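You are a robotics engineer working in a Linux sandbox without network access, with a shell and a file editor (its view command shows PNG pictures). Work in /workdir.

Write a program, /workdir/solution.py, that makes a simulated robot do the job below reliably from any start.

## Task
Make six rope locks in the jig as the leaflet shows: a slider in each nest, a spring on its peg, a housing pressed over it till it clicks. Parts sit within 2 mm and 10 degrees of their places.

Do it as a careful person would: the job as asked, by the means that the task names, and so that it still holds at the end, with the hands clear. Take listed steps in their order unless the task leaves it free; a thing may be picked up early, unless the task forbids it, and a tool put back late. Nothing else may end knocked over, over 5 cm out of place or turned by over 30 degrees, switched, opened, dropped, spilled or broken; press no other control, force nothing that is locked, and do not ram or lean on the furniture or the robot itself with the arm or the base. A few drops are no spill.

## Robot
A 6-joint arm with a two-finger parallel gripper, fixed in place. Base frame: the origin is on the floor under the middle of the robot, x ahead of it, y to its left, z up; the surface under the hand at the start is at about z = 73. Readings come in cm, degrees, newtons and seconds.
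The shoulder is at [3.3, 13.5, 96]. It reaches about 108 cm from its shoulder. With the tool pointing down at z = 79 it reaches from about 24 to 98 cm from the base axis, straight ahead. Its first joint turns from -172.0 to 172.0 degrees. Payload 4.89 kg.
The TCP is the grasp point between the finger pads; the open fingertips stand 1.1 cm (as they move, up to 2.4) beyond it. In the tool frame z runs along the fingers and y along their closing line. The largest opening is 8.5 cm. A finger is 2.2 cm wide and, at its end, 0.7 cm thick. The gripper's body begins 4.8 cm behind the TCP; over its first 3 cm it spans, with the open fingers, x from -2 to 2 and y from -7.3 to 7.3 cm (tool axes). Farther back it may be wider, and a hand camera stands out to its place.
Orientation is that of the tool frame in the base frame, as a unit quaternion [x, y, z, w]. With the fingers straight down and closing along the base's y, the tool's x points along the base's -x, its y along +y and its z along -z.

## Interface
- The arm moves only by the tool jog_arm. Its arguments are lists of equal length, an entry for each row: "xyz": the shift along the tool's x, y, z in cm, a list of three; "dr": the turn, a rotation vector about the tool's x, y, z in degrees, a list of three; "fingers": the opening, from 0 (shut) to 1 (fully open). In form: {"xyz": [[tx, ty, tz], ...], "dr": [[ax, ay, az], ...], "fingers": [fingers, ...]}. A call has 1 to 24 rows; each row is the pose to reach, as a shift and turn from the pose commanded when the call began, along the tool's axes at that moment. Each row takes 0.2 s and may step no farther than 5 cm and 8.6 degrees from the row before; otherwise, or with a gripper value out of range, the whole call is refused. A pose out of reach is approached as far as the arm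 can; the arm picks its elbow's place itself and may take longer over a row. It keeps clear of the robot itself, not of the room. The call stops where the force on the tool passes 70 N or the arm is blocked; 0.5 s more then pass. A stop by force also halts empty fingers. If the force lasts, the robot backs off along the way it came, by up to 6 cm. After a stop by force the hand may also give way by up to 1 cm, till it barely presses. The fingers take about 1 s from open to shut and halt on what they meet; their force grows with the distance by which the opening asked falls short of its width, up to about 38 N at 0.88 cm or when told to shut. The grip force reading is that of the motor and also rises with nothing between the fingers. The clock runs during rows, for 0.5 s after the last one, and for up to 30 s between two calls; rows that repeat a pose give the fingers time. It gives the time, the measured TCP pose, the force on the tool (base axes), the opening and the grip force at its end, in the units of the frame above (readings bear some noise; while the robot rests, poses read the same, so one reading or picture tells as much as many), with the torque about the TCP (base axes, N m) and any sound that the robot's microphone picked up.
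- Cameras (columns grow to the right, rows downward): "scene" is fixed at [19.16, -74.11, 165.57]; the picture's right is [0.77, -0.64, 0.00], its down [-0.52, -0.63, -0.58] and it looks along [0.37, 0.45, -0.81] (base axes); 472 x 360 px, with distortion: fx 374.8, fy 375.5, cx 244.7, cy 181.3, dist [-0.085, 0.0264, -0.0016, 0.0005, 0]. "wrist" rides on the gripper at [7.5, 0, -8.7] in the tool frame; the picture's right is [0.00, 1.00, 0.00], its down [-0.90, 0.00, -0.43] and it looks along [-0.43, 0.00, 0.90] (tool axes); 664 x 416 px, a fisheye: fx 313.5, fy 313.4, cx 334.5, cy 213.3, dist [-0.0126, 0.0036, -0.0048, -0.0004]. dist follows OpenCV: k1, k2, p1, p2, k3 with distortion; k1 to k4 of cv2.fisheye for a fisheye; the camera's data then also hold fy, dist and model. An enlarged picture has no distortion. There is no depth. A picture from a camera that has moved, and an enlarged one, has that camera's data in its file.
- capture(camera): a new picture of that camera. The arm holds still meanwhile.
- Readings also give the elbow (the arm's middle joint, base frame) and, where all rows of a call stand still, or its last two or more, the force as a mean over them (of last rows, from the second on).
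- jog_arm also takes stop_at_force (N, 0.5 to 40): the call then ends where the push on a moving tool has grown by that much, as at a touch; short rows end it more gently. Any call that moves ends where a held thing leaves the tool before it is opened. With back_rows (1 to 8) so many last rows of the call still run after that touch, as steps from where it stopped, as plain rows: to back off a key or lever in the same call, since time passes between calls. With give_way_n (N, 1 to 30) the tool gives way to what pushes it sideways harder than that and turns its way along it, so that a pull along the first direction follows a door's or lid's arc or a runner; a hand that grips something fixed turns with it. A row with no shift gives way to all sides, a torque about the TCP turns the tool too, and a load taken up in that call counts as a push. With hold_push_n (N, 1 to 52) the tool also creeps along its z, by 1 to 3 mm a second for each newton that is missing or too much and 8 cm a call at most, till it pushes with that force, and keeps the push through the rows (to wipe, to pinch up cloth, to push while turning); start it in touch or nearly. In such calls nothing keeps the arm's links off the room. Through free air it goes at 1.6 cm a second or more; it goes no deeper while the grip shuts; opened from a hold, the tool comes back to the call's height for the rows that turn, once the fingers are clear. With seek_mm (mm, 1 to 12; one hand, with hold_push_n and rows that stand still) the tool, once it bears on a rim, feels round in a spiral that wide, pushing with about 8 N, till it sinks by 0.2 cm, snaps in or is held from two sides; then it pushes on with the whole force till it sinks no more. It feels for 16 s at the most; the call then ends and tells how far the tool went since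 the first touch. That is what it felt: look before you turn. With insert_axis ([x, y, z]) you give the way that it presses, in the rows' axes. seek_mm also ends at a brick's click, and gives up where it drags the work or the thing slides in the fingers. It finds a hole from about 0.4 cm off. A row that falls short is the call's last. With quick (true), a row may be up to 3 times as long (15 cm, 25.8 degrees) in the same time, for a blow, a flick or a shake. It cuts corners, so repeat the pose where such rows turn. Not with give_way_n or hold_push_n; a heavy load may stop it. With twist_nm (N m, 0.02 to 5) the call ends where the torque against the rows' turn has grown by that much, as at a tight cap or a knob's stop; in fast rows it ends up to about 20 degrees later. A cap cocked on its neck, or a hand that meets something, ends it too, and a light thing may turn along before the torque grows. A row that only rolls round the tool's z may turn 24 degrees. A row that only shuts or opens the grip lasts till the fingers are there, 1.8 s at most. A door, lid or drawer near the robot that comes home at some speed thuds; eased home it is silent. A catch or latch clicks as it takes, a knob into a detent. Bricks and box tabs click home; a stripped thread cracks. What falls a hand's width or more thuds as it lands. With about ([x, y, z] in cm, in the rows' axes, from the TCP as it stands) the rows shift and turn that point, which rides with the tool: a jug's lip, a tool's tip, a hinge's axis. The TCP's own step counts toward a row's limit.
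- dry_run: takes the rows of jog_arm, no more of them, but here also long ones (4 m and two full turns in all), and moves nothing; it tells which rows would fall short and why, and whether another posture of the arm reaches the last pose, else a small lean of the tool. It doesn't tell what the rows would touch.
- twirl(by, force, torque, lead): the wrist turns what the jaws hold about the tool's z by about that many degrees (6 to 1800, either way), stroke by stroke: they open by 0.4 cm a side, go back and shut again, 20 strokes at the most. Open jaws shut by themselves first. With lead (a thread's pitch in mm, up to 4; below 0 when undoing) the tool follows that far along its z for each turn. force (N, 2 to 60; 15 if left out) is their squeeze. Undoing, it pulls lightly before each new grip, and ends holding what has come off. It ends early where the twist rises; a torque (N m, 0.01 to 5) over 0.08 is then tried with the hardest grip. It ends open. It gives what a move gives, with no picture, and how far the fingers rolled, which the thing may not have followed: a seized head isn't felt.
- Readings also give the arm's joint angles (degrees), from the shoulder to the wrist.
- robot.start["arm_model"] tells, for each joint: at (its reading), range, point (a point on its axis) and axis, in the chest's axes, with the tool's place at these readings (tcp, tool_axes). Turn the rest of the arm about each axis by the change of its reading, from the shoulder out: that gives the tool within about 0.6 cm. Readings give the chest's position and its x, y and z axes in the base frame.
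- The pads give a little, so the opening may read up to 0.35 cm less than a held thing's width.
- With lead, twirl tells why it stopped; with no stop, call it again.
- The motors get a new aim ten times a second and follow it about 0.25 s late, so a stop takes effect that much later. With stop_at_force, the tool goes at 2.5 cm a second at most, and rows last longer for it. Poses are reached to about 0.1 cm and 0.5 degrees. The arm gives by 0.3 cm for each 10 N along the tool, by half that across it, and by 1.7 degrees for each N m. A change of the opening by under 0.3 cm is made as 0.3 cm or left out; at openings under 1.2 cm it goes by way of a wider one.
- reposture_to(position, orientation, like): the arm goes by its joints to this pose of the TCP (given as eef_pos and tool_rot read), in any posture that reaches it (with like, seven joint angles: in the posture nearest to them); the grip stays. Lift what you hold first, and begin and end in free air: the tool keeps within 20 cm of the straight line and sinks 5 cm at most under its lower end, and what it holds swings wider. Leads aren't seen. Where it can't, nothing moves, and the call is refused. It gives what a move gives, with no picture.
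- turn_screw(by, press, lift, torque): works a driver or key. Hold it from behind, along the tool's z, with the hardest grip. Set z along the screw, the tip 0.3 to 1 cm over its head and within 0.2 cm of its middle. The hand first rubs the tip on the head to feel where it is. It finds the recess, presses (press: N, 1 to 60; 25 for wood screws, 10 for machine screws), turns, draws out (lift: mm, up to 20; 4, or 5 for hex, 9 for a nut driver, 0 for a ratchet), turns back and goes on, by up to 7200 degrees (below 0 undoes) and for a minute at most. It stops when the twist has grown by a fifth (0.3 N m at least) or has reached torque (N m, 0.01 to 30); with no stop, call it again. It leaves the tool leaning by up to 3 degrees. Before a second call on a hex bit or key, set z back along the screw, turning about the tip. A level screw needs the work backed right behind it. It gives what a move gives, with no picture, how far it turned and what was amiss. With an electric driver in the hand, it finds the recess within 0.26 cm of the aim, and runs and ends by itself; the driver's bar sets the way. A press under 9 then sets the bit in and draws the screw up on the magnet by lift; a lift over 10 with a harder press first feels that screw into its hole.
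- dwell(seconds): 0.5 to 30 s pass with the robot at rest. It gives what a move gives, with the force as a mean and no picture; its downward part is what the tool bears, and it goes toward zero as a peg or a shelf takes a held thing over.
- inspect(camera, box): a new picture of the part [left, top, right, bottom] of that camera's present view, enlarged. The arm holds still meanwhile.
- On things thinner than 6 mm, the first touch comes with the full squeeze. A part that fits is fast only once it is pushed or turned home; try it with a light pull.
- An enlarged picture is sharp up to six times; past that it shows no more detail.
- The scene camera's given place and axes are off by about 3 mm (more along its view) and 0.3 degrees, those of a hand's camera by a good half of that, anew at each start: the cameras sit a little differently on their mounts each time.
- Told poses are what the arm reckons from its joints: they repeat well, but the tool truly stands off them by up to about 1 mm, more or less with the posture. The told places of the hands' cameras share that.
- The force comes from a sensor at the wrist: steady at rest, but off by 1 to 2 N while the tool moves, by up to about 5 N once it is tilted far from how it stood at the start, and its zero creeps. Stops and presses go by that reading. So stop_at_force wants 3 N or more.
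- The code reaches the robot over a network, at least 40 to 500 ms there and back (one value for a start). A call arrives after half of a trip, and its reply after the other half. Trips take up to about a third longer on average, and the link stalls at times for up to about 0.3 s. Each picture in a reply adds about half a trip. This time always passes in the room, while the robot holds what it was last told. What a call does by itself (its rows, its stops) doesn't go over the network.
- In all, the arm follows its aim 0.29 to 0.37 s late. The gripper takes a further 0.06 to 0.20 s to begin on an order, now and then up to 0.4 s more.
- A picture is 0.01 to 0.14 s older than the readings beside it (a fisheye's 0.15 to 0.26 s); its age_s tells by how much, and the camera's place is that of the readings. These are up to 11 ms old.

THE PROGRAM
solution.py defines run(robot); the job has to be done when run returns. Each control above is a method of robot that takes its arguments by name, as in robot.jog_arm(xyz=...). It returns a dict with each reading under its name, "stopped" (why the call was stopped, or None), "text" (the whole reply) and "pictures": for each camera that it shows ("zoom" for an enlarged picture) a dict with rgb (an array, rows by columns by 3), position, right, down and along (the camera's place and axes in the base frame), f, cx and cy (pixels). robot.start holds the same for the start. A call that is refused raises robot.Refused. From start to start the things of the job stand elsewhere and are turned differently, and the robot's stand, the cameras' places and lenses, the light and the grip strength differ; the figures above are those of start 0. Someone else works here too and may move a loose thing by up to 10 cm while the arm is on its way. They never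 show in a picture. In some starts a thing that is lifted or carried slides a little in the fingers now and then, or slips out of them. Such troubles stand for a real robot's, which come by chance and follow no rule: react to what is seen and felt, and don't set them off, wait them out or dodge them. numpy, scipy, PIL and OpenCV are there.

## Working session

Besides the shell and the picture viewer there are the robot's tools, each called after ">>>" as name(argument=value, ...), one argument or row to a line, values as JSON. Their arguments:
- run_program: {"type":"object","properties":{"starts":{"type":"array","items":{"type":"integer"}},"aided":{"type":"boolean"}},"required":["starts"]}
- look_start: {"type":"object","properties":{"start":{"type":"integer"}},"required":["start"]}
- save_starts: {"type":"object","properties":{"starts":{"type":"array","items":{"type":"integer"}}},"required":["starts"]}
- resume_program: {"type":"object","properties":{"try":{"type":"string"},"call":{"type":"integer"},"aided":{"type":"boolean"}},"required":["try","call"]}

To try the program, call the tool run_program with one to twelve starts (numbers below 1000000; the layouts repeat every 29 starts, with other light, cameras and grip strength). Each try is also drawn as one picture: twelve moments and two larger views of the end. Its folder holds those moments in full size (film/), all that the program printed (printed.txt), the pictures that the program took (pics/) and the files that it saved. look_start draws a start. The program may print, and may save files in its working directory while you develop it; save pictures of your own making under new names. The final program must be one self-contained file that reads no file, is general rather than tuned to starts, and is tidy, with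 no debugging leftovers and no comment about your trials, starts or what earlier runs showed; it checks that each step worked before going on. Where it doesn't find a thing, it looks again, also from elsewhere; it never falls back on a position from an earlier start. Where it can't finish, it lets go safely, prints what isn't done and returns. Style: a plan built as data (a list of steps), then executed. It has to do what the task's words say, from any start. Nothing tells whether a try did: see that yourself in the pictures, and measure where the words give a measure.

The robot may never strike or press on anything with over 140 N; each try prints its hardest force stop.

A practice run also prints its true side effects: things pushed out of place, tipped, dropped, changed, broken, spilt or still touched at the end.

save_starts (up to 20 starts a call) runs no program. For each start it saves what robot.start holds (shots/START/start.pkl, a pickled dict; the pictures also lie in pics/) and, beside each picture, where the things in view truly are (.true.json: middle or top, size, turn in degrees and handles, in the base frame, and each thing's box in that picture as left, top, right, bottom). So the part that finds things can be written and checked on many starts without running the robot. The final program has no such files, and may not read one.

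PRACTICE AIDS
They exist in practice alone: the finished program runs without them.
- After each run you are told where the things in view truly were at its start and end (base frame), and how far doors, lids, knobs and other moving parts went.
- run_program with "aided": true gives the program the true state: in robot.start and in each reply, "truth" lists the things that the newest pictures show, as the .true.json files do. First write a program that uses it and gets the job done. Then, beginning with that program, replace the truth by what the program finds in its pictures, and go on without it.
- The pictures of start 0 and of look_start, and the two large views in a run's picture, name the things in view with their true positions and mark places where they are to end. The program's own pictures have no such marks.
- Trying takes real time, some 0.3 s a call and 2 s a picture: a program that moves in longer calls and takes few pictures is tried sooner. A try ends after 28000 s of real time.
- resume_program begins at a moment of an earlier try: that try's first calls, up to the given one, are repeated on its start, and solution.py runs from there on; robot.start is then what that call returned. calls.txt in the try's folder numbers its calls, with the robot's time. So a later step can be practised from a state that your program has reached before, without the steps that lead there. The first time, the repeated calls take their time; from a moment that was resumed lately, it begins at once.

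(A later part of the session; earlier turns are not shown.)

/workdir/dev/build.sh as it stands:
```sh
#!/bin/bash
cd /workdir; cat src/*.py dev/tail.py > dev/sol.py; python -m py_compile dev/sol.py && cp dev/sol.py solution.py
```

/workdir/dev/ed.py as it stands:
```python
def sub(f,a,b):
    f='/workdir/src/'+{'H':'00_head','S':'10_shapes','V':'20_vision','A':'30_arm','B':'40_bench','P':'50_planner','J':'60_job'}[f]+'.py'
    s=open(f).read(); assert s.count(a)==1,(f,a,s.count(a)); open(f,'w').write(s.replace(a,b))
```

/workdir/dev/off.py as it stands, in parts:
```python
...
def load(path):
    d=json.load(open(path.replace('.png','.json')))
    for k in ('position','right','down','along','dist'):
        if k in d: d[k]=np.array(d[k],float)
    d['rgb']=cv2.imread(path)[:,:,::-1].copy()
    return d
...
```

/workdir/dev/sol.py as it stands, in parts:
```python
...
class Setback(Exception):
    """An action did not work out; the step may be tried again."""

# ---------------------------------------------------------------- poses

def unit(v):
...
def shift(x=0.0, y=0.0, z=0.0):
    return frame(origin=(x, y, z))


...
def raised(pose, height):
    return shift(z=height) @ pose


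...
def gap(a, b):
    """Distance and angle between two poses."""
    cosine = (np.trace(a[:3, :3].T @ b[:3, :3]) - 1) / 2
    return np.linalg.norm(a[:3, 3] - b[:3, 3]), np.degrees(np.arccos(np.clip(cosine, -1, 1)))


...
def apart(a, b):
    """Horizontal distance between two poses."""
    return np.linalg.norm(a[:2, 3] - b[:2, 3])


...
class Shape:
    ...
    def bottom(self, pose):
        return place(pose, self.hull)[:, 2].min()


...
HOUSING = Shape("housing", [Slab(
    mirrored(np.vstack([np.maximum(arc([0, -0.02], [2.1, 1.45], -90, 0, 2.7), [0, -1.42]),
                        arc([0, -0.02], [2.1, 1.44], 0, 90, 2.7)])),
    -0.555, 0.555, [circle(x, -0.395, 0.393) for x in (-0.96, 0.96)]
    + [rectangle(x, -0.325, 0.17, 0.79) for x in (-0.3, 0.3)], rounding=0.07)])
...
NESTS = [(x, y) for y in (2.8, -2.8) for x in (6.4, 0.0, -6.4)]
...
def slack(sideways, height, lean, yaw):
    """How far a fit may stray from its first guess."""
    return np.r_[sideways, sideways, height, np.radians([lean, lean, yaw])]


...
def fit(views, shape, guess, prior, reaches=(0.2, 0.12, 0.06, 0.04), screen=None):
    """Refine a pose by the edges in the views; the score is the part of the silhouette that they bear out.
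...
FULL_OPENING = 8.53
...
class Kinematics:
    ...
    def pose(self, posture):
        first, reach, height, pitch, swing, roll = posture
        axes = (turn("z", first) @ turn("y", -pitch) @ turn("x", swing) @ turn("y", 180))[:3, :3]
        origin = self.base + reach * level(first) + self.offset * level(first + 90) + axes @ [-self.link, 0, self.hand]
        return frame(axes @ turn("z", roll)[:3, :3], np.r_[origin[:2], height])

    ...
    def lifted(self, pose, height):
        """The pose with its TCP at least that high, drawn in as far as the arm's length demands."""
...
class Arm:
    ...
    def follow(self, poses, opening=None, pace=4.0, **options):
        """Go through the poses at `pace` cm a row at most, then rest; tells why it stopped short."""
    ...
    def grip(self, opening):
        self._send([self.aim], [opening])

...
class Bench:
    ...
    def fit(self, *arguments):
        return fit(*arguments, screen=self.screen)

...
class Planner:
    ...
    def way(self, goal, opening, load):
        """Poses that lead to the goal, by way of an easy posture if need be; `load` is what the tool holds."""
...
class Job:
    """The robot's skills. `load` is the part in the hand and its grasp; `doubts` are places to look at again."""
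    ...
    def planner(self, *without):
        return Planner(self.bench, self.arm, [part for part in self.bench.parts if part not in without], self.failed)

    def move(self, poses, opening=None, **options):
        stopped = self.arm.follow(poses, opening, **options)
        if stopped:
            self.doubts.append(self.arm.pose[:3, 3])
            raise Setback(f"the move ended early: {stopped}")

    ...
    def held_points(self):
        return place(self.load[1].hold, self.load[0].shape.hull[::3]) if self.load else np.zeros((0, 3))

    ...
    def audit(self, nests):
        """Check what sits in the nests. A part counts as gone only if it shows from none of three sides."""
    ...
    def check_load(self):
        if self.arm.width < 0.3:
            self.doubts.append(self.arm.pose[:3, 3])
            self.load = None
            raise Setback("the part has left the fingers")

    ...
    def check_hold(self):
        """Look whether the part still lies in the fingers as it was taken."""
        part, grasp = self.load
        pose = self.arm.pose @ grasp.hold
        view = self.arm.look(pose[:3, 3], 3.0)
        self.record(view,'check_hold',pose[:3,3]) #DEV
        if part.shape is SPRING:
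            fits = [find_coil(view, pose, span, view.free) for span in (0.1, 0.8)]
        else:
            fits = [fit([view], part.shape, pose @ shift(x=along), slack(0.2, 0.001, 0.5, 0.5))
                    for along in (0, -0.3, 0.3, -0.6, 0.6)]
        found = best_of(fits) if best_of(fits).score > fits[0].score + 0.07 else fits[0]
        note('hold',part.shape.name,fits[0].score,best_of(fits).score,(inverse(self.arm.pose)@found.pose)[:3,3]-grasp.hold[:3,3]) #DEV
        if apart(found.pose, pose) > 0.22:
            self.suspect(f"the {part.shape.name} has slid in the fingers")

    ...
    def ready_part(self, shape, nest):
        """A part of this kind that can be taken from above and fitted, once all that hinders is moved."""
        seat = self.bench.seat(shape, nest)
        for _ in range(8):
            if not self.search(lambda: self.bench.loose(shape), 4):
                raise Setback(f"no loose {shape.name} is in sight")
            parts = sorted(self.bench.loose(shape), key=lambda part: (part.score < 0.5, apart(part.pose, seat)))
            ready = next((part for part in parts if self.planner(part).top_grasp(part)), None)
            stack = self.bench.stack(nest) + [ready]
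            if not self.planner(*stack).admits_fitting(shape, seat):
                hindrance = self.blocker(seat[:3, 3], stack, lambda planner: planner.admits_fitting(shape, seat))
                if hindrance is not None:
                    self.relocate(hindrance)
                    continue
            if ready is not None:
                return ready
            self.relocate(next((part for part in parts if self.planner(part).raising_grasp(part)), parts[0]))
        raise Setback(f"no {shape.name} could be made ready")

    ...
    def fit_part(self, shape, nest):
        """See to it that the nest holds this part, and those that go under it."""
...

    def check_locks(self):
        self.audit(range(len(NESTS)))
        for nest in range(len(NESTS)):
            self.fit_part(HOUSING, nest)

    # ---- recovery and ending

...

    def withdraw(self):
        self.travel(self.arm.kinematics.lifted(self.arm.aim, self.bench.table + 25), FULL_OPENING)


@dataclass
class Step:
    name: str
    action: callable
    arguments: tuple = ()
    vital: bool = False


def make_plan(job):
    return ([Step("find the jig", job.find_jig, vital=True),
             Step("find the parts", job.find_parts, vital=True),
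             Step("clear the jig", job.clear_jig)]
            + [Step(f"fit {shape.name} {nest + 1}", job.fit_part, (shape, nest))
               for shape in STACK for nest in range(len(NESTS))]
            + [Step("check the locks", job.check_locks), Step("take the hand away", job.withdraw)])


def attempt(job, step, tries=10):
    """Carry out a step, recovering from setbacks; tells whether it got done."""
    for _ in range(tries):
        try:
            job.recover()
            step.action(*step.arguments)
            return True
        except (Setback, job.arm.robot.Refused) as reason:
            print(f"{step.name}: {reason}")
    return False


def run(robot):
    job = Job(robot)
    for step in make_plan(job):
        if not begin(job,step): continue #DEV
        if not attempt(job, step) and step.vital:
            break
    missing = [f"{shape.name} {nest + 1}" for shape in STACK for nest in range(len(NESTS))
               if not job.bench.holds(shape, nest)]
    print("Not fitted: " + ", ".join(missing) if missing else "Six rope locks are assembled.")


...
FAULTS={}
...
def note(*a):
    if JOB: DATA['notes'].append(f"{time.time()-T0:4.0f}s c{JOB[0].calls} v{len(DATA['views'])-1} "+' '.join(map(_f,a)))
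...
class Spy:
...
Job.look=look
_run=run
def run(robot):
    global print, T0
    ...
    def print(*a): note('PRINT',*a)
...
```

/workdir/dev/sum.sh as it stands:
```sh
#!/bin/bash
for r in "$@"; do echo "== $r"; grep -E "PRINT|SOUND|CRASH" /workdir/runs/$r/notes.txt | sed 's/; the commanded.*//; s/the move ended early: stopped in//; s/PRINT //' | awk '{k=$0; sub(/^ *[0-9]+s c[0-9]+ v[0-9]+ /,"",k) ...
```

```bash
cd /workdir/dev; python - <<'E'
from ed import sub
sub('J','''            fits = [fit([view], part.shape, pose @ shift(x=along), slack(0.2, 0.001, 0.5, 0.5))
                    for along in (0, -0.3, 0.3, -0.6, 0.6)]
''','''            fits = [fit([view], part.shape, pose @ shift(*slide), slack(0.2, 0.001, 0.5, 0.5))
                    for slide in ((0, 0), (-0.3, 0), (0.3, 0), (-0.6, 0), (0.6, 0), (0, -0.6))]
''')
sub('J','''        if apart(found.pose, pose) > 0.22:
''','''        if gap(found.pose, pose)[0] > 0.22:
''')
sub('H','''# ---------------------------------------------------------------- poses
''','''class Impasse(Setback):
    """A setback that trying again at once will not mend."""


# ---------------------------------------------------------------- poses
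''')
sub('J','raise Setback(f"no loose {shape.name} is in sight")','raise Impasse(f"no loose {shape.name} is in sight")')
sub('J','''    def check_locks(self):
        self.audit(range(len(NESTS)))
        for nest in range(len(NESTS)):
            self.fit_part(HOUSING, nest)

''','')
sub('J','''    def withdraw(self):
        self.travel(self.arm.kinematics.lifted(self.arm.aim, self.bench.table + 25), FULL_OPENING)
''','''    def withdraw(self):
        """Leave the hand empty and well above the work; a part still in it is lowered until it touches."""
        if self.load:
            part, grasp = self.load
            above = part.shape.bottom(self.arm.pose @ grasp.hold) - self.bench.table
            self.arm.follow([raised(self.arm.pose, -above)], pace=0.5, stop_at_force=4)
            self.arm.grip(grasp.opening)
            self.load = None
        self.arm.follow([self.arm.kinematics.lifted(self.arm.aim, self.bench.table + 25)])
        self.arm.grip(FULL_OPENING)
''')
sub('J','''    return ([Step("find the jig", job.find_jig, vital=True),
             Step("find the parts", job.find_parts, vital=True),
             Step("clear the jig", job.clear_jig)]
            + [Step(f"fit {shape.name} {nest + 1}", job.fit_part, (shape, nest))
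               for shape in STACK for nest in range(len(NESTS))]
            + [Step("check the locks", job.check_locks), Step("take the hand away", job.withdraw)])
''','''    nests = range(len(NESTS))
    return [Step("find the jig", job.find_jig, vital=True),
            Step("find the parts", job.find_parts, vital=True),
            Step("clear the jig", job.clear_jig),
            *(Step(f"fit {shape.name} {nest + 1}", job.fit_part, (shape, nest)) for shape in STACK for nest in nests),
            Step("check the locks", job.audit, (nests,)),
            *(Step(f"complete lock {nest + 1}", job.fit_part, (HOUSING, nest)) for nest in nests)]
''')
sub('J','''        except (Setback, job.arm.robot.Refused) as reason:
            print(f"{step.name}: {reason}")
    return False
''','''        except Exception as reason:
            print(f"{step.name}: {reason}")
            if not isinstance(reason, Setback): note('CRASH',traceback.format_exc()) #DEV
            if isinstance(reason, Impasse):
                break
    return False
''')
sub('J','''            break
    missing = [''','''            break
    job.withdraw()
    missing = [''')
s=open('tail.py').read()
s=s.replace("_run=run\n",'''_travel=Job.travel
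RNG=np.random.default_rng()
def travel(self,goal,opening=None):
    if self.load and RNG.random()<FAULTS.get('drop',0):
        poses=self.planner().way(goal,self.arm.width,self.held_points())
        k=RNG.integers(1,len(poses)+1)
        self.move(poses[:k]); w=self.arm.width
        note('DROP',self.load[0].shape.name,(self.arm.pose@self.load[1].hold)[:3,3])
        self.arm.grip(w+0.8); self.arm.follow([raised(self.arm.aim,0.5)]); self.arm.grip(0.0); self.check_load()
    return _travel(self,goal,opening)
Job.travel=travel
_run=run
''')
open('tail.py','w').write(s)
E
bash build.sh; grep -n "def find_coil" -B3 -A3 sol.py | head -20; sed -i "s/#INJECT/FAULTS.update(drop=0.25)/" ../solution.py; grep -n "drop=" ../solution.py; sed -i 's/PRINT|SOUND|CRASH/PRINT|SOUND|CRASH|DROP/' sum.sh; df -h /workdir | tail -1; du -sh ../runs
```

```text
520-    return Fit(nudged(guess, step[:6]), borne.mean() if len(borne) else 0.0, sum(shares))
521-
522-
523:def find_coil(view, pose, span, mask):
524-    """The spring shows as a glittering patch on a plain ground; its best place within `span` at the pose's height."""
525-    scale = view.scale(pose[:3, 3])
526-    outline = cv2.convexHull(view.project(place(pose, SPRING.hull)).astype(np.float32))[:, 0]
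1827:FAULTS.update(drop=0.25)
/dev/vda        252G  4.7G   77G   6% /
3.1G	../runs
```

>>> run_program(
  starts=[29,30,32,35,36,37,42,45],
  aided=true,
)

```text
start 29: the program ran to its end; ended at 3564 s after 1257 calls; force stops 0; side effects: none; picture: runs/027_start29/film.png
truly, at the start (base frame, cm): rope lock slider middle [65.4, -39.1, 73.3], turned -71.0 degrees; rope lock spring middle [43.0, -34.1, 74.0], turned 56.0 degrees; rope lock slider middle [67.9, -48.6, 74.3], turned -104.0 degrees; rope lock slider middle [55.3, -25.9, 75.3], turned -32.0 degrees; rope lock slider middle [54.4, -32.7, 75.3], turned 2.0 degrees; rope lock slider middle [60.6, -16.9, 75.3], turned -102.0 degrees; rope lock spring middle [70.0, -42.9, 74.0], turned 85.0 degrees; rope lock slider middle [59.8, -45.4, 75.5], turned 61.0 degrees; rope lock spring middle [67.8, -57.6, 74.0], turned -40.0 degrees; rope lock housing middle [58.5, -9.7, 74.8], turned 71.0 degrees; rope lock housing middle [47.1, -13.6, 73.6], turned 71.0 degrees; rope lock housing middle [40.6, -17.8, 73.6], turned -11.0 degrees; rope lock housing middle [68.7, -34.9, 73.6], turned 121.0 degrees; rope lock housing middle [59.7, 9.0, 73.6], turned 39.0 degrees; rope lock housing middle [47.3, -26.2, 73.6], turned -141.0 degrees; housing rack middle [61.3, -5.9, 73.9], turned -89.0 degrees
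truly, at the end (base frame, cm): rope lock slider middle [55.2, -35.3, 75.3], turned 90.0 degrees; rope lock housing middle [55.2, -28.9, 76.3], turned -90.0 degrees; rope lock housing middle [55.2, -22.6, 76.3], turned -90.0 degrees; rope lock housing middle [60.8, -35.5, 76.3], turned -90.0 degrees; rope lock housing middle [60.8, -22.6, 76.3], turned 90.0 degrees; rope lock housing middle [60.8, -29.0, 76.3], turned 90.0 degrees; rope lock housing middle [55.2, -35.4, 76.3], turned 90.0 degrees; slider rack middle [58.0, -51.5, 73.9], turned -90.0 degrees; rope lock leaflet middle [83.7, -29.5, 86.3], turned -91.0 degrees; spring rack middle [58.0, -64.0, 73.9], turned -90.0 degrees; housing rack middle [61.3, -5.9, 73.9], turned -89.0 degrees
46 setbacks; 3674s c1257 v270 PRINT Six rope locks are assembled.

start 30: the program ran to its end; ended at 1974 s after 779 calls; force stops 0; side effects: none; picture: runs/027_start30/film.png
truly, at the start (base frame, cm): rope lock slider middle [63.2, -25.2, 75.3], turned -122.0 degrees; rope lock spring middle [57.2, -66.7, 74.0], turned 71.0 degrees; rope lock slider middle [46.9, -55.8, 74.3], turned 7.0 degrees; rope lock slider middle [74.8, -33.8, 74.3], turned -58.0 degrees; rope lock spring middle [53.5, -37.0, 74.0], turned -157.0 degrees; rope lock slider middle [60.8, -32.4, 75.3], turned -178.0 degrees; rope lock spring middle [61.6, -68.9, 74.0], turned 174.0 degrees; rope lock slider middle [50.3, -52.3, 74.3], turned -40.0 degrees; rope lock slider middle [60.4, -56.4, 75.5], turned 94.0 degrees; rope lock spring middle [78.8, -57.5, 74.0], turned -148.0 degrees; rope lock housing middle [48.5, -30.1, 73.6], turned 25.0 degrees; rope lock housing middle [68.3, 2.4, 73.6], turned -92.0 degrees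; rope lock housing middle [63.2, 9.9, 73.6], turned -90.0 degrees; rope lock housing middle [72.5, -18.2, 73.6], turned -145.0 degrees; rope lock housing middle [39.4, -24.1, 73.6], turned 83.0 degrees; rope lock housing middle [76.5, -3.8, 73.6], turned 41.0 degrees
truly, at the end (base frame, cm): rope lock spring middle [65.9, -22.7, 76.4], turned 64.0 degrees; rope lock slider middle [65.8, -22.6, 75.3], turned 90.0 degrees; rope lock spring middle [60.1, -22.7, 76.4], turned -77.0 degrees; rope lock slider middle [60.2, -22.7, 75.3], turned 90.0 degrees; rope lock housing middle [60.2, -35.4, 76.3], turned 90.0 degrees; rope lock housing middle [60.2, -22.7, 76.3], turned 90.0 degrees; rope lock housing middle [65.8, -29.1, 76.3], turned 90.0 degrees; rope lock housing middle [65.8, -22.7, 76.3], turned 90.0 degrees; rope lock housing middle [65.8, -35.5, 76.3], turned 90.0 degrees; rope lock housing middle [60.2, -29.1, 76.3], turned -90.0 degrees; housing rack middle [63.0, -6.5, 73.9], turned -90.0 degrees; slider rack middle [63.4, -51.7, 73.9], turned -98.0 degrees; rope lock leaflet middle [90.7, -30.1, 86.3], turned -91.0 degrees; spring rack middle [62.5, -63.8, 73.9], turned -90.0 degrees
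13 setbacks; 2453s c779 v157 PRINT Six rope locks are assembled.

start 32: the program did not end by itself; ended at 1615 s after 598 calls; force stops 0; side effects: rl housing5 is still touched; picture: runs/027_start32/film.png
truly, at the start (base frame, cm): rope lock slider middle [109.1, 1.7, 74.3], turned 109.0 degrees; rope lock slider middle [66.1, 14.9, 74.3], turned -135.0 degrees; rope lock slider middle [72.9, 40.5, 74.3], turned 103.0 degrees; rope lock slider middle [68.9, 6.6, 74.3], turned -119.0 degrees; rope lock slider middle [109.9, 6.8, 74.3], turned -98.0 degrees; rope lock slider middle [90.4, 2.5, 75.5], turned 152.0 degrees; rope lock housing middle [44.2, 18.9, 73.6], turned 97.0 degrees; rope lock housing middle [70.0, 12.8, 73.6], turned -47.0 degrees; rope lock housing middle [82.8, 31.1, 73.6], turned 100.0 degrees; rope lock housing middle [41.5, 37.5, 73.6], turned -67.0 degrees; rope lock housing middle [78.7, 26.7, 74.3], turned 101.0 degrees; rope lock housing middle [63.8, 32.5, 74.6], turned -38.0 degrees; slider rack middle [88.4, 6.7, 73.9], turned -48.0 degrees
truly, at the end (base frame, cm): rope lock slider middle [70.2, 22.0, 75.3], turned 135.0 degrees; rope lock spring middle [66.2, 14.6, 73.3], turned 175.0 degrees; rope lock slider middle [65.6, 26.6, 75.3], turned -45.0 degrees; rope lock spring middle [69.6, 30.5, 76.4], turned 33.0 degrees; rope lock slider middle [74.1, 26.0, 75.3], turned 135.0 degrees; rope lock spring middle [73.1, 22.8, 74.3], turned -70.0 degrees; rope lock slider middle [78.7, 21.5, 75.3], turned 135.0 degrees; rope lock spring middle [74.7, 17.5, 76.4], turned -50.0 degrees; rope lock slider middle [74.7, 17.5, 75.3], turned -45.0 degrees; rope lock spring middle [74.1, 26.1, 76.4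], turned 91.0 degrees; rope lock slider middle [69.6, 30.6, 75.3], turned 135.0 degrees; rope lock housing middle [44.2, 18.9, 73.6], turned 97.0 degrees; rope lock housing middle [70.9, 10.1, 74.4], turned -137.0 degrees; rope lock housing middle [82.8, 31.1, 73.6], turned 100.0 degrees; rope lock housing middle [41.5, 37.5, 73.6], turned -67.0 degrees; rope lock housing middle [53.1, 21.8, 73.6], turned 75.0 degrees

start 35: the program ran to its end; ended at 1863 s after 654 calls; force stops 0; side effects: none; picture: runs/027_start35/film.png
truly, at the start (base frame, cm): rope lock slider middle [78.4, -40.4, 74.3], turned -159.0 degrees; rope lock slider middle [76.4, -45.4, 74.3], turned 175.0 degrees; rope lock slider middle [80.5, -32.3, 74.3], turned -106.0 degrees; rope lock slider middle [69.0, -29.4, 75.3], turned 75.0 degrees; rope lock slider middle [53.8, -60.5, 74.3], turned 124.0 degrees; rope lock slider middle [69.0, -73.2, 74.3], turned 88.0 degrees; rope lock housing middle [49.6, -32.1, 73.6], turned -47.0 degrees; rope lock housing middle [53.5, -39.8, 73.6], turned 5.0 degrees; rope lock housing middle [72.1, 6.9, 73.6], turned 80.0 degrees; rope lock housing middle [80.9, -20.5, 73.6], turned 112.0 degrees; rope lock housing middle [59.2, -19.8, 73.6], turned 59.0 degrees; rope lock housing middle [52.0, -5.3, 73.6], turned 107.0 degrees; slider rack middle [67.4, -53.0, 73.9], turned -88.0 degrees
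truly, at the end (base frame, cm): rope lock slider middle [70.8, -35.4, 75.3], turned 90.0 degrees; rope lock spring middle [65.2, -22.5, 76.4], turned 22.0 degrees; rope lock spring middle [70.8, -22.6, 76.4], turned -103.0 degrees; rope lock slider middle [70.8, -22.6, 75.3], turned -90.0 degrees; rope lock slider middle [65.2, -22.6, 75.3], turned 90.0 degrees; rope lock housing middle [70.8, -22.6, 76.3], turned 90.0 degrees; rope lock housing middle [70.8, -35.4, 76.3], turned 90.0 degrees; rope lock housing middle [65.2, -22.5, 76.3], turned -90.0 degrees; rope lock housing middle [65.2, -29.0, 76.3], turned -90.0 degrees; rope lock housing middle [70.8, -29.0, 76.3], turned 90.0 degrees; rope lock housing middle [65.2, -35.5, 76.3], turned -90.0 degrees; housing rack middle [68.0, -6.5, 73.9], turned -90.0 degrees; slider rack middle [67.4, -53.0, 73.9], turned -88.0 degrees; rope lock leaflet middle [95.7, -30.4, 86.3], turned -91.0 degrees; spring rack middle [69.6, -64.0, 73.9], turned -89.0 degrees
7 setbacks; 2334s c654 v139 PRINT Six rope locks are assembled.

start 36: the program ran to its end; ended at 2653 s after 1023 calls; force stops 0; side effects: none; picture: runs/027_start36/film.png
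truly, at the start (base frame, cm): rope lock slider middle [74.9, -11.2, 74.3], turned -7.0 degrees; rope lock slider middle [80.8, 7.5, 75.3], turned -43.0 degrees; rope lock slider middle [73.8, 1.4, 74.3], turned 65.0 degrees; rope lock slider middle [64.9, 3.4, 74.3], turned 99.0 degrees; rope lock slider middle [110.4, -12.5, 74.3], turned -151.0 degrees; rope lock slider middle [100.0, -23.9, 74.3], turned 55.0 degrees; rope lock housing middle [51.2, 17.2, 73.6], turned 129.0 degrees; rope lock housing middle [69.9, 46.6, 73.6], turned 76.0 degrees; rope lock housing middle [76.3, 27.4, 73.6], turned -128.0 degrees; rope lock housing middle [59.2, 44.9, 73.6], turned -38.0 degrees; rope lock housing middle [72.0, 35.1, 73.6], turned -124.0 degrees; rope lock housing middle [85.8, 14.1, 73.6], turned -14.0 degrees; housing rack middle [59.8, 29.3, 73.9], turned -45.0 degrees
truly, at the end (base frame, cm): rope lock slider middle [78.3, 6.9, 75.3], turned -45.0 degrees; rope lock slider middle [73.7, 11.4, 75.3], turned -45.0 degrees; rope lock housing middle [69.2, 15.9, 76.3], turned -44.0 degrees; rope lock housing middle [73.7, 11.4, 76.3], turned -45.0 degrees; rope lock housing middle [78.3, 6.9, 76.3], turned -45.0 degrees; rope lock housing middle [73.2, 19.9, 76.3], turned 135.0 degrees; rope lock housing middle [77.6, 15.4, 76.3], turned 135.0 degrees; rope lock housing middle [82.2, 10.8, 76.3], turned -45.0 degrees; slider rack middle [91.6, -2.5, 73.9], turned -45.0 degrees; housing rack middle [59.8, 29.3, 73.9], turned -45.0 degrees; rope lock leaflet middle [96.2, 31.2, 86.3], turned -43.0 degrees; spring rack middle [99.8, -12.4, 73.9], turned -44.0 degrees
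16 setbacks; 2995s c1023 v238 PRINT Six rope locks are assembled.

start 37: the simulator could not run this start; take another

start 42: the program ran to its end; ended at 3691 s after 1411 calls; force stops 0; side effects: none; picture: runs/027_start42/film.png
truly, at the start (base frame, cm): rope lock slider middle [63.0, -36.7, 75.3], turned -36.0 degrees; rope lock slider middle [45.7, -61.4, 74.3], turned 57.0 degrees; rope lock slider middle [51.1, -38.1, 74.3], turned 113.0 degrees; rope lock slider middle [72.1, -37.3, 73.3], turned 49.0 degrees; rope lock slider middle [68.2, -47.7, 73.3], turned -173.0 degrees; rope lock slider middle [55.8, -46.9, 74.3], turned 178.0 degrees; rope lock housing middle [70.3, -32.0, 74.1], turned -119.0 degrees; rope lock housing middle [49.2, -24.6, 73.6], turned 90.0 degrees; rope lock housing middle [39.8, -16.2, 73.6], turned 88.0 degrees; rope lock housing middle [54.5, -31.8, 73.6], turned -30.0 degrees; rope lock housing middle [62.8, -25.7, 74.6], turned -115.0 degrees; rope lock housing middle [58.7, -22.6, 74.7], turned -100.0 degrees
truly, at the end (base frame, cm): rope lock slider middle [65.8, -27.7, 75.3], turned 90.0 degrees; rope lock slider middle [65.8, -34.1, 75.3], turned 90.0 degrees; rope lock housing middle [65.8, -27.7, 76.3], turned 90.0 degrees; rope lock housing middle [60.2, -27.6, 76.3], turned 90.0 degrees; rope lock housing middle [60.2, -40.4, 76.3], turned 90.0 degrees; rope lock housing middle [65.8, -40.4, 76.3], turned 90.0 degrees; rope lock housing middle [65.8, -34.1, 76.3], turned 90.0 degrees; rope lock housing middle [60.2, -33.9, 76.3], turned -90.0 degrees; rope lock leaflet middle [86.6, -33.1, 86.3], turned -91.0 degrees; housing rack middle [63.0, -11.5, 73.9], turned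 -90.0 degrees; slider rack middle [63.0, -56.5, 73.9], turned -90.0 degrees; cord cone middle [94.5, -3.0, 81.2], turned -90.0 degrees
22 setbacks; 3952s c1411 v362 PRINT Six rope locks are assembled.

start 45: the program did not end by itself; ended at 1046 s after 474 calls; force stops 0; side effects: none; picture: runs/027_start45/film.png
truly, at the start (base frame, cm): rope lock slider middle [45.0, -48.3, 74.3], turned -36.0 degrees; rope lock slider middle [67.4, -69.9, 74.3], turned -88.0 degrees; rope lock slider middle [63.2, -20.9, 75.3], turned -47.0 degrees; rope lock slider middle [47.8, -31.7, 74.3], turned 81.0 degrees; rope lock slider middle [71.7, -50.5, 74.3], turned -108.0 degrees; rope lock slider middle [68.6, -43.2, 74.3], turned 42.0 degrees; rope lock housing middle [69.1, -25.7, 73.6], turned 70.0 degrees; rope lock housing middle [52.7, 10.5, 73.6], turned 164.0 degrees; rope lock housing middle [40.3, -1.4, 73.6], turned -7.0 degrees; rope lock housing middle [45.6, -13.8, 73.6], turned 16.0 degrees; rope lock housing middle [62.7, -14.1, 74.3], turned 11.0 degrees; rope lock housing middle [57.6, -33.3, 74.6], turned 76.0 degrees; slider rack middle [58.0, -51.5, 73.9], turned -90.0 degrees
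truly, at the end (base frame, cm): rope lock slider middle [55.2, -35.0, 75.8], turned 92.0 degrees; rope lock slider middle [47.0, -33.1, 74.3], turned -60.0 degrees; rope lock slider middle [41.4, -27.1, 73.3], turned -123.0 degrees; rope lock slider middle [60.8, -29.1, 75.3], turned -90.0 degrees; rope lock spring middle [40.1, -45.0, 74.0], turned 38.0 degrees; rope lock slider middle [60.8, -22.7, 75.3], turned 90.0 degrees; rope lock slider middle [60.8, -35.4, 75.3], turned 90.0 degrees; rope lock housing middle [69.1, -25.7, 73.6], turned 70.0 degrees; rope lock housing middle [52.7, 10.5, 73.6], turned 164.0 degrees; rope lock housing middle [40.3, -1.4, 73.6], turned -7.0 degrees; rope lock housing middle [45.6, -13.8, 73.6], turned 16.0 degrees; rope lock housing middle [62.7, -14.1, 74.3], turned 11.0 degrees; rope lock housing middle [47.0, -21.1, 74.4], turned 150.0 degrees; housing rack middle [58.0, -6.5, 73.9], turned -90.0 degrees
```

```bash
cd /workdir/dev; ls ../runs/027_start32 ../runs/027_start45 ../runs/027_start37 2>&1 | head -30; tail -n 5 ../runs/027_start32/printed.txt ../runs/027_start45/printed.txt | cut -c1-300; tail -n 3 ../runs/027_start32/calls.txt ../runs/027_start45/calls.txt; N=60 bash sum.sh 027_start29 027_start42; free -m
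```

```text
../runs/027_start32:
calls.txt
film
film.png
pics
printed.txt
solution.py

../runs/027_start37:
pics
printed.txt
solution.py

../runs/027_start45:
calls.txt
film
film.png
pics
printed.txt
solution.py
==> ../runs/027_start32/printed.txt <==

==> ../runs/027_start45/printed.txt <==
==> ../runs/027_start32/calls.txt <==
596 1552.3 s inspect
597 1584.6 s jog_arm
598 1614.7 s inspect

==> ../runs/027_start45/calls.txt <==
472 1042.7 s inspect
473 1045.5 s jog_arm
474 1045.7 s inspect
== 027_start29
 297s c52 v17 DROP slider [47.02 -37.10 78.88]
 300s c55 v17 clear the jig: the part has left the fingers
 331s c67 v20 DROP slider [61.60 -39.87 77.83]
 333s c70 v20 clear the jig: the part has left the fingers
 366s c82 v23 DROP slider [42.95 -40.84 77.86]
 369s c85 v23 clear the jig: the part has left the fingers
 397s c97 v26 DROP slider [60.62 -39.88 79.47]
 400s c100 v26 fit slider 1: the part has left the fingers
 508s c157 v41 DROP slider [67.92 -48.54 78.34]
 511s c160 v41 fit slider 4: the part has left the fingers
 654s c226 v54 DROP slider [45.47 -33.44 78.71]
 657s c229 v54 fit slider 6: the part has left the fingers
 762s c279 v63 DROP spring [66.53 -38.51 78.95]
 765s c282 v63 fit spring 1: the part has left the fingers
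 966s c395 v91 DROP housing [56.60 -36.55 80.42]
 968s c398 v91 fit housing 1: the part has left the fingers
1017s c424 v96 DROP housing [58.04 -37.17 80.34]
1019s c427 v96 fit housing 1: the part has left the fingers
1301s c443 v101 DROP housing [56.43 -7.49 81.23]
1305s c446 v101 fit housing 1: the part has left the fingers
1397s c480 v106 DROP housing [57.42 -36.93 80.29]
1401s c483 v106 fit housing 1: the part has left the fingers
1441s c497 v110 DROP housing [43.01 -28.90 80.13]
1446s c500 v110 fit housing 1: the part has left the fingers
1542s c537 v115 DROP housing [50.70 -31.21 80.35]
1546s c540 v115 fit housing 1: the part has left the fingers
1588s c554 v119 DROP housing [51.08 -34.63 78.91]
1591s c557 v119 fit housing 1: the part has left the fingers
2259s c619 v130 DROP housing [56.89 -13.81 79.70]
2263s c622 v130 fit housing 2: the part has left the fingers
2370s c666 v138 DROP housing [48.78 -26.74 78.94]
2374s c669 v138 fit housing 3: the part has left the fingers
2401s c681 v141 DROP housing [49.66 -24.82 77.88]
2405s c684 v141 fit housing 3: the part has left the fingers
2429s c696 v144 DROP housing [47.82 -31.61 79.88]
2433s c699 v144 fit housing 3: the part has left the fingers
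2523s c735 v149 DROP housing [57.25 -26.79 80.30]
2526s c738 v149 fit housing 3: the part has left the fingers
2541s c745 v152 fit housing 3: there is no way to take the housing
      x5 more
2624s c787 v170 fit housing 4: there is no way to take the housing
      x9 more
2766s c857 v200 fit housing 5: there is no way to take the housing
      x1 more
2849s c892 v208 DROP housing [46.95 -28.34 80.61]
2852s c895 v208 fit housing 5: the part has left the fingers
2916s c919 v212 DROP housing [46.97 -28.44 80.88]
2920s c922 v212 fit housing 5: the part has left the fingers
3014s c958 v217 DROP housing [49.60 -30.01 79.58]
3017s c961 v217 fit housing 5: the part has left the fingers
3095s c995 v222 DROP housing [53.79 -31.39 79.84]
3099s c998 v222 fit housing 5: the part has left the fingers
3265s c1068 v233 DROP housing [46.83 -28.09 80.33]
3269s c1071 v233 fit housing 6: the part has left the fingers
3301s c1083 v236 DROP housing [44.24 -26.13 80.45]
3305s c1086 v236 fit housing 6: the part has left the fingers
3507s c1176 v256 DROP housing [42.32 -31.23 78.68]
3511s c1179 v256 complete lock 4: the part has left the fingers
3536s c1191 v259 DROP housing [43.30 -26.73 77.98]
3539s c1194 v259 complete lock 4: the part has left the fingers
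== 027_start42
 262s c41 v16 DROP housing [47.86 -33.46 79.44]
 265s c44 v16 clear the jig: the part has left the fingers
 421s c111 v28 DROP housing [41.34 -37.75 77.87]
 424s c114 v28 clear the jig: the part has left the fingers
 521s c166 v40 fit slider 3:  row 8: the held thing left the tool
 545s c178 v43 DROP slider [59.25 -44.89 79.15]
 547s c181 v43 fit slider 3: the part has left the fingers
 694s c259 v57 DROP slider [48.84 -35.22 78.47]
 696s c262 v57 fit slider 5: the part has left the fingers
 719s c274 v60 DROP slider [47.69 -37.42 77.77]
 721s c277 v60 fit slider 5: the part has left the fingers
 771s c303 v64 DROP slider [48.38 -34.43 79.07]
 773s c306 v64 fit slider 5: the part has left the fingers
 813s c329 v68 DROP slider [55.53 -36.11 79.29]
 815s c332 v68 fit slider 5: the part has left the fingers
 834s c344 v71 DROP slider [55.47 -36.09 78.33]
 836s c347 v71 fit slider 5: the part has left the fingers
 877s c370 v75 DROP slider [47.91 -33.89 78.89]
 879s c373 v75 fit slider 5: the part has left the fingers
1439s c533 v107 DROP spring [71.97 -65.50 77.99]
1442s c536 v107 fit spring 5: the part has left the fingers
1593s c603 v120 DROP housing [57.36 -45.34 79.14]
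1596s c606 v120 fit housing 1: the part has left the fingers
2317s c696 v135 DROP housing [56.31 -33.24 80.33]
2321s c699 v135 fit housing 3: the part has left the fingers
2455s c752 v154 DROP housing [48.31 -34.48 79.03]
2459s c755 v154 fit housing 3: the part has left the fingers
2565s c797 v172 DROP housing [40.38 -31.96 79.03]
2569s c800 v172 fit housing 3: the part has left the fingers
2700s c856 v191 DROP housing [65.78 -30.46 80.31]
2703s c859 v191 fit housing 3: the part has left the fingers
2989s c970 v246 fit housing 3: no loose slider is in sight
3014s c977 v247 DROP housing [47.96 -34.06 77.29]
3017s c980 v247 fit housing 4: the part has left the fingers
3151s c1033 v266 DROP housing [51.14 -31.23 79.44]
3153s c1036 v266 fit housing 4: the part has left the fingers
3417s c1155 v297 DROP housing [54.58 -32.52 80.39]
3421s c1158 v297 fit housing 6: the part has left the fingers
3537s c1211 v316 DROP housing [48.65 -33.97 79.33]
3541s c1214 v316 fit housing 6: the part has left the fingers
3825s c1352 v351 complete lock 3: the housing does not go on
3952s c1411 v362 Six rope locks are assembled.
               total        used        free      shared  buff/cache   available
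Mem:            3984         295        3747          13         132        3689
Swap:              0           0           0
```

View /workdir/runs/027_start32/film.png

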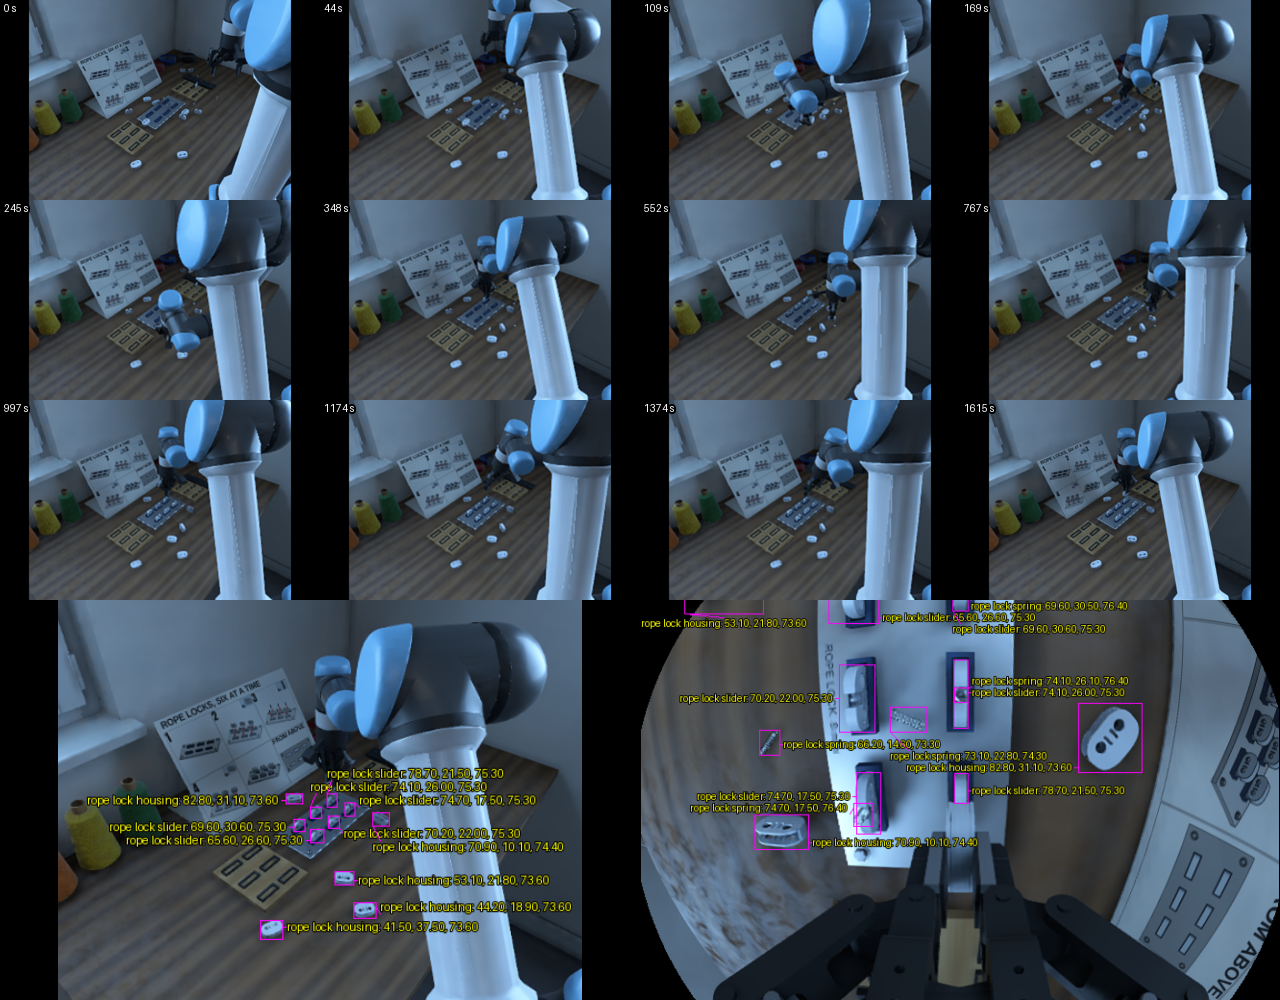

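```bash
dmesg 2>/dev/null | grep -iE "oom|killed process" | tail -6 | cut -c1-220; cd /workdir/dev; python - <<'E'
import glob,cv2,collections
fs=sorted(glob.glob('/workdir/runs/027_start32/pics/*_zoom.png')); print(len(fs),collections.Counter(cv2.imread(f).shape for f in fs[:40]).most_common(4))
E
N=40 bash sum.sh 027_start30 027_start35 027_start36 | grep -v "left the fingers"; awk '/step fit housing 3/,/step fit housing 4/' ../runs/027_start42/notes.txt | cut -c1-120 | tail -42;  awk '/step check the locks/,0' ../runs/027_start42/notes.txt | cut -c1-120
```

```text
166 [((664, 664, 3), 40)]
== 027_start30
 225s c41 v16 DROP slider [59.97 -24.66 78.64]
 290s c69 v21 DROP spring [48.04 -37.06 79.03]
 381s c114 v29 fit slider 2:  row 10: the held thing left the tool
 408s c129 v34 DROP slider [63.95 -45.58 79.21]
 498s c177 v45 fit slider 4:  row 13: the held thing left the tool
 885s c396 v90 DROP housing [65.84 -38.55 80.18]
 931s c424 v95 DROP housing [55.91 -33.83 80.50]
1357s c512 v109 DROP housing [48.05 -29.05 80.13]
1495s c567 v118 DROP housing [47.96 -28.90 79.56]
1529s c582 v121 DROP housing [47.33 -28.90 79.74]
1639s c629 v129 DROP housing [48.00 -29.01 76.63]
2258s c685 v138 DROP housing [67.62 -0.79 78.92]
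2344s c724 v143 fit housing 6:  row 4: the held thing left the tool
2453s c779 v157 Six rope locks are assembled.
== 027_start35
 454s c138 v38 DROP slider [65.64 -53.19 78.48]
 541s c183 v49 DROP spring [71.76 -31.22 79.52]
 602s c215 v57 DROP spring [73.40 -42.71 79.11]
 733s c282 v70 DROP spring [78.73 -59.27 79.24]
 889s c360 v81 DROP spring [68.19 -22.58 79.76]
1442s c497 v106 DROP housing [54.17 -30.02 79.50]
1479s c512 v109 DROP housing [60.06 -34.62 79.80]
2334s c654 v139 Six rope locks are assembled.
== 027_start36
 481s c161 v40 DROP slider [81.99 -2.90 78.60]
 524s c178 v43 fit slider 6: the spot is not free
 657s c251 v59 fit spring 3:  row 21: the held thing left the tool
 704s c276 v64 DROP spring [66.66 4.73 78.45]
 778s c320 v72 DROP spring [68.69 3.84 78.59]
 901s c388 v85 DROP housing [67.04 5.40 80.80]
1336s c480 v99 DROP housing [68.00 -0.07 81.03]
1457s c530 v108 DROP housing [53.10 15.97 80.04]
1590s c588 v117 DROP housing [67.18 2.38 78.98]
2217s c644 v126 DROP housing [66.48 2.45 78.82]
2302s c682 v131 DROP housing [69.10 4.74 79.06]
2356s c709 v135 DROP housing [70.42 5.47 79.31]
2433s c746 v140 DROP housing [75.91 9.29 80.09]
2664s c860 v195 fit housing 5: no loose slider is in sight
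2704s c882 v199 DROP housing [68.11 7.18 79.17]
2912s c983 v231 complete lock 5:  row 9: the held thing left the tool
2995s c1023 v238 Six rope locks are assembled.
2271s c675 v132 step fit housing 3
2276s c677 v133 refit housing 0.99 1.00 0.03
2282s c680 v134 refit housing 0.93 1.00 0.05
2288s c683 v134 grip housing 4.16 4.20 [-0.05 -0.02 0.01]
2301s c687 v134 set housing 0.03
2308s c691 v135 refit housing 0.98 1.00 0.05
2312s c694 v135 grip housing 1.12 1.11 [-0.01 0.00 -0.01]
2317s c696 v135 DROP housing [56.31 -33.24 80.33]
2321s c699 v135 PRINT fit housing 3: the part has left the fingers
2420s c736 v153 refit housing 0.91 1.00 0.03
2425s c739 v153 grip housing 4.16 4.20 [0.00 0.08 0.01]
2437s c743 v153 set housing 0.11
2443s c747 v154 refit housing 0.95 1.00 0.17
2448s c750 v154 grip housing 4.16 4.20 [0.02 -0.04 -0.03]
2455s c752 v154 DROP housing [48.31 -34.48 79.03]
2459s c755 v154 PRINT fit housing 3: the part has left the fingers
2556s c792 v172 refit housing 0.91 1.00 0.01
2561s c795 v172 grip housing 4.16 4.20 [0.05 0.02 -0.03]
2565s c797 v172 DROP housing [40.38 -31.96 79.03]
2569s c800 v172 PRINT fit housing 3: the part has left the fingers
2669s c839 v190 refit housing 0.90 1.00 0.15
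2673s c842 v190 grip housing 4.16 4.20 [0.00 -0.04 0.06]
2687s c847 v190 set housing 0.04
2693s c851 v191 refit housing 0.97 1.00 0.11
2696s c854 v191 grip housing 1.12 1.11 [-0.03 0.00 0.02]
2700s c856 v191 DROP housing [65.78 -30.46 80.31]
2703s c859 v191 PRINT fit housing 3: the part has left the fingers
2716s c866 v194 read 1 0.20 0.90 0.07
2717s c867 v195 read 2 0.49 0.21 0.18
2720s c869 v196 read 2 0.38 0.23 0.21
2723s c871 v197 read 2 0.50 0.24 0.19
2989s c970 v246 PRINT fit housing 3: no loose slider is in sight
2989s c970 v246 step fit housing 4
3683s c1278 v338 step check the locks
3687s c1280 v339 read 0 0.23 0.90 0.02
3689s c1281 v340 read 1 0.17 0.90 0.06
3690s c1282 v341 read 2 0.78 0.19 1.14
3690s c1282 v341 coil 1.00
3691s c1283 v342 read 3 0.36 0.94 0.05
3692s c1284 v343 read 4 0.23 0.93 0.04
3694s c1285 v344 read 5 0.38 0.97 0.07
3696s c1287 v345 read 2 0.71 0.18 0.07
3696s c1287 v345 coil 0.99
3700s c1289 v346 read 2 0.76 0.19 0.21
3700s c1289 v346 coil 1.00
3700s c1289 v346 step complete lock 1
3700s c1289 v346 step complete lock 2
3700s c1289 v346 step complete lock 3
3707s c1292 v347 refit housing 0.80 1.00 0.10
3712s c1295 v347 grip housing 4.16 4.20 [0.01 0.02 0.02]
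3725s c1299 v347 set housing 0.14
3732s c1303 v348 refit housing 0.67 1.00 0.17
3738s c1306 v348 grip housing 4.16 4.20 [0.02 -0.01 0.00]
3751s c1310 v348 set housing -0.01
3757s c1314 v349 refit housing 0.87 1.00 0.08
3761s c1317 v349 grip housing 1.12 1.11 [0.02 0.02 -0.02]
3769s c1320 v350 seat housing 0.93 0.94 [0.07 0.00 -0.05]
3769s c1320 v350 coil 1.00
3773s c1322 v351 hold housing 0.79 0.79 [-0.01 0.01 0.00]
3776s c1324 v351 ins housing 0.00 0.00 2.63 [-0.02 -0.03] [0.30 0.10 1.70]
3782s c1327 v351 ins housing 0.00 0.00 2.62 [0.04 0.04] [0.30 0.60 1.40]
3787s c1330 v351 ins housing 0.00 0.07 2.60 [-0.03 0.05] [0.50 0.50 1.70]
3793s c1333 v351 ins housing 0.00 -0.07 2.63 [0.03 -0.06] [0.30 0.30 1.80]
3798s c1336 v351 ins housing 0.25 0.00 2.61 [0.21 0.05] [0.30 0.70 1.60]
3802s c1339 v351 ins housing -0.25 0.00 2.63 [-0.19 -0.04] [0.60 0.20 1.60]
3807s c1342 v351 ins housing 0.25 0.07 2.61 [0.25 0.10] [0.30 0.50 2.50]
3813s c1345 v351 ins housing -0.25 -0.07 2.63 [-0.22 -0.15] [0.80 0.70 2.20]
3818s c1348 v351 ins housing 0.25 -0.07 2.62 [0.22 -0.06] [0.30 -0.30 2.60]
3823s c1351 v351 ins housing -0.25 0.07 2.63 [-0.21 0.08] [0.60 0.10 1.80]
3825s c1352 v351 PRINT complete lock 3: the housing does not go on
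3842s c1359 v354 read 2 0.80 0.20 0.18
3842s c1359 v354 coil 1.00
3850s c1362 v354 set housing 0.15
3866s c1370 v357 refit housing 0.87 1.00 0.15
3871s c1373 v357 grip housing 4.16 4.20 [0.04 -0.01 -0.03]
3885s c1377 v357 set housing 0.05
3892s c1381 v358 refit housing 0.96 1.00 0.18
3897s c1384 v358 grip housing 4.16 4.20 [0.06 -0.01 -0.00]
3910s c1388 v358 set housing -0.03
3918s c1393 v359 refit housing 0.95 1.00 0.12
3922s c1396 v359 grip housing 1.12 1.11 [-0.01 -0.03 0.04]
3930s c1399 v360 seat housing 0.96 1.00 [0.09 0.00 -0.04]
3930s c1399 v360 coil 1.00
3934s c1401 v361 hold housing 0.86 0.87 [-0.07 -0.00 0.00]
3940s c1403 v361 ins housing 0.00 0.00 0.13 [0.03 -0.04] [0.00 0.50 5.00]
3944s c1405 v361 press 9.50 -0.00 True
3950s c1409 v362 verify housing 0.83 1.00 [0.15 0.00 -0.07]
3950s c1409 v362 step complete lock 4
3950s c1409 v362 step complete lock 5
3950s c1409 v362 step complete lock 6
3952s c1411 v362 PRINT Six rope locks are assembled.
```

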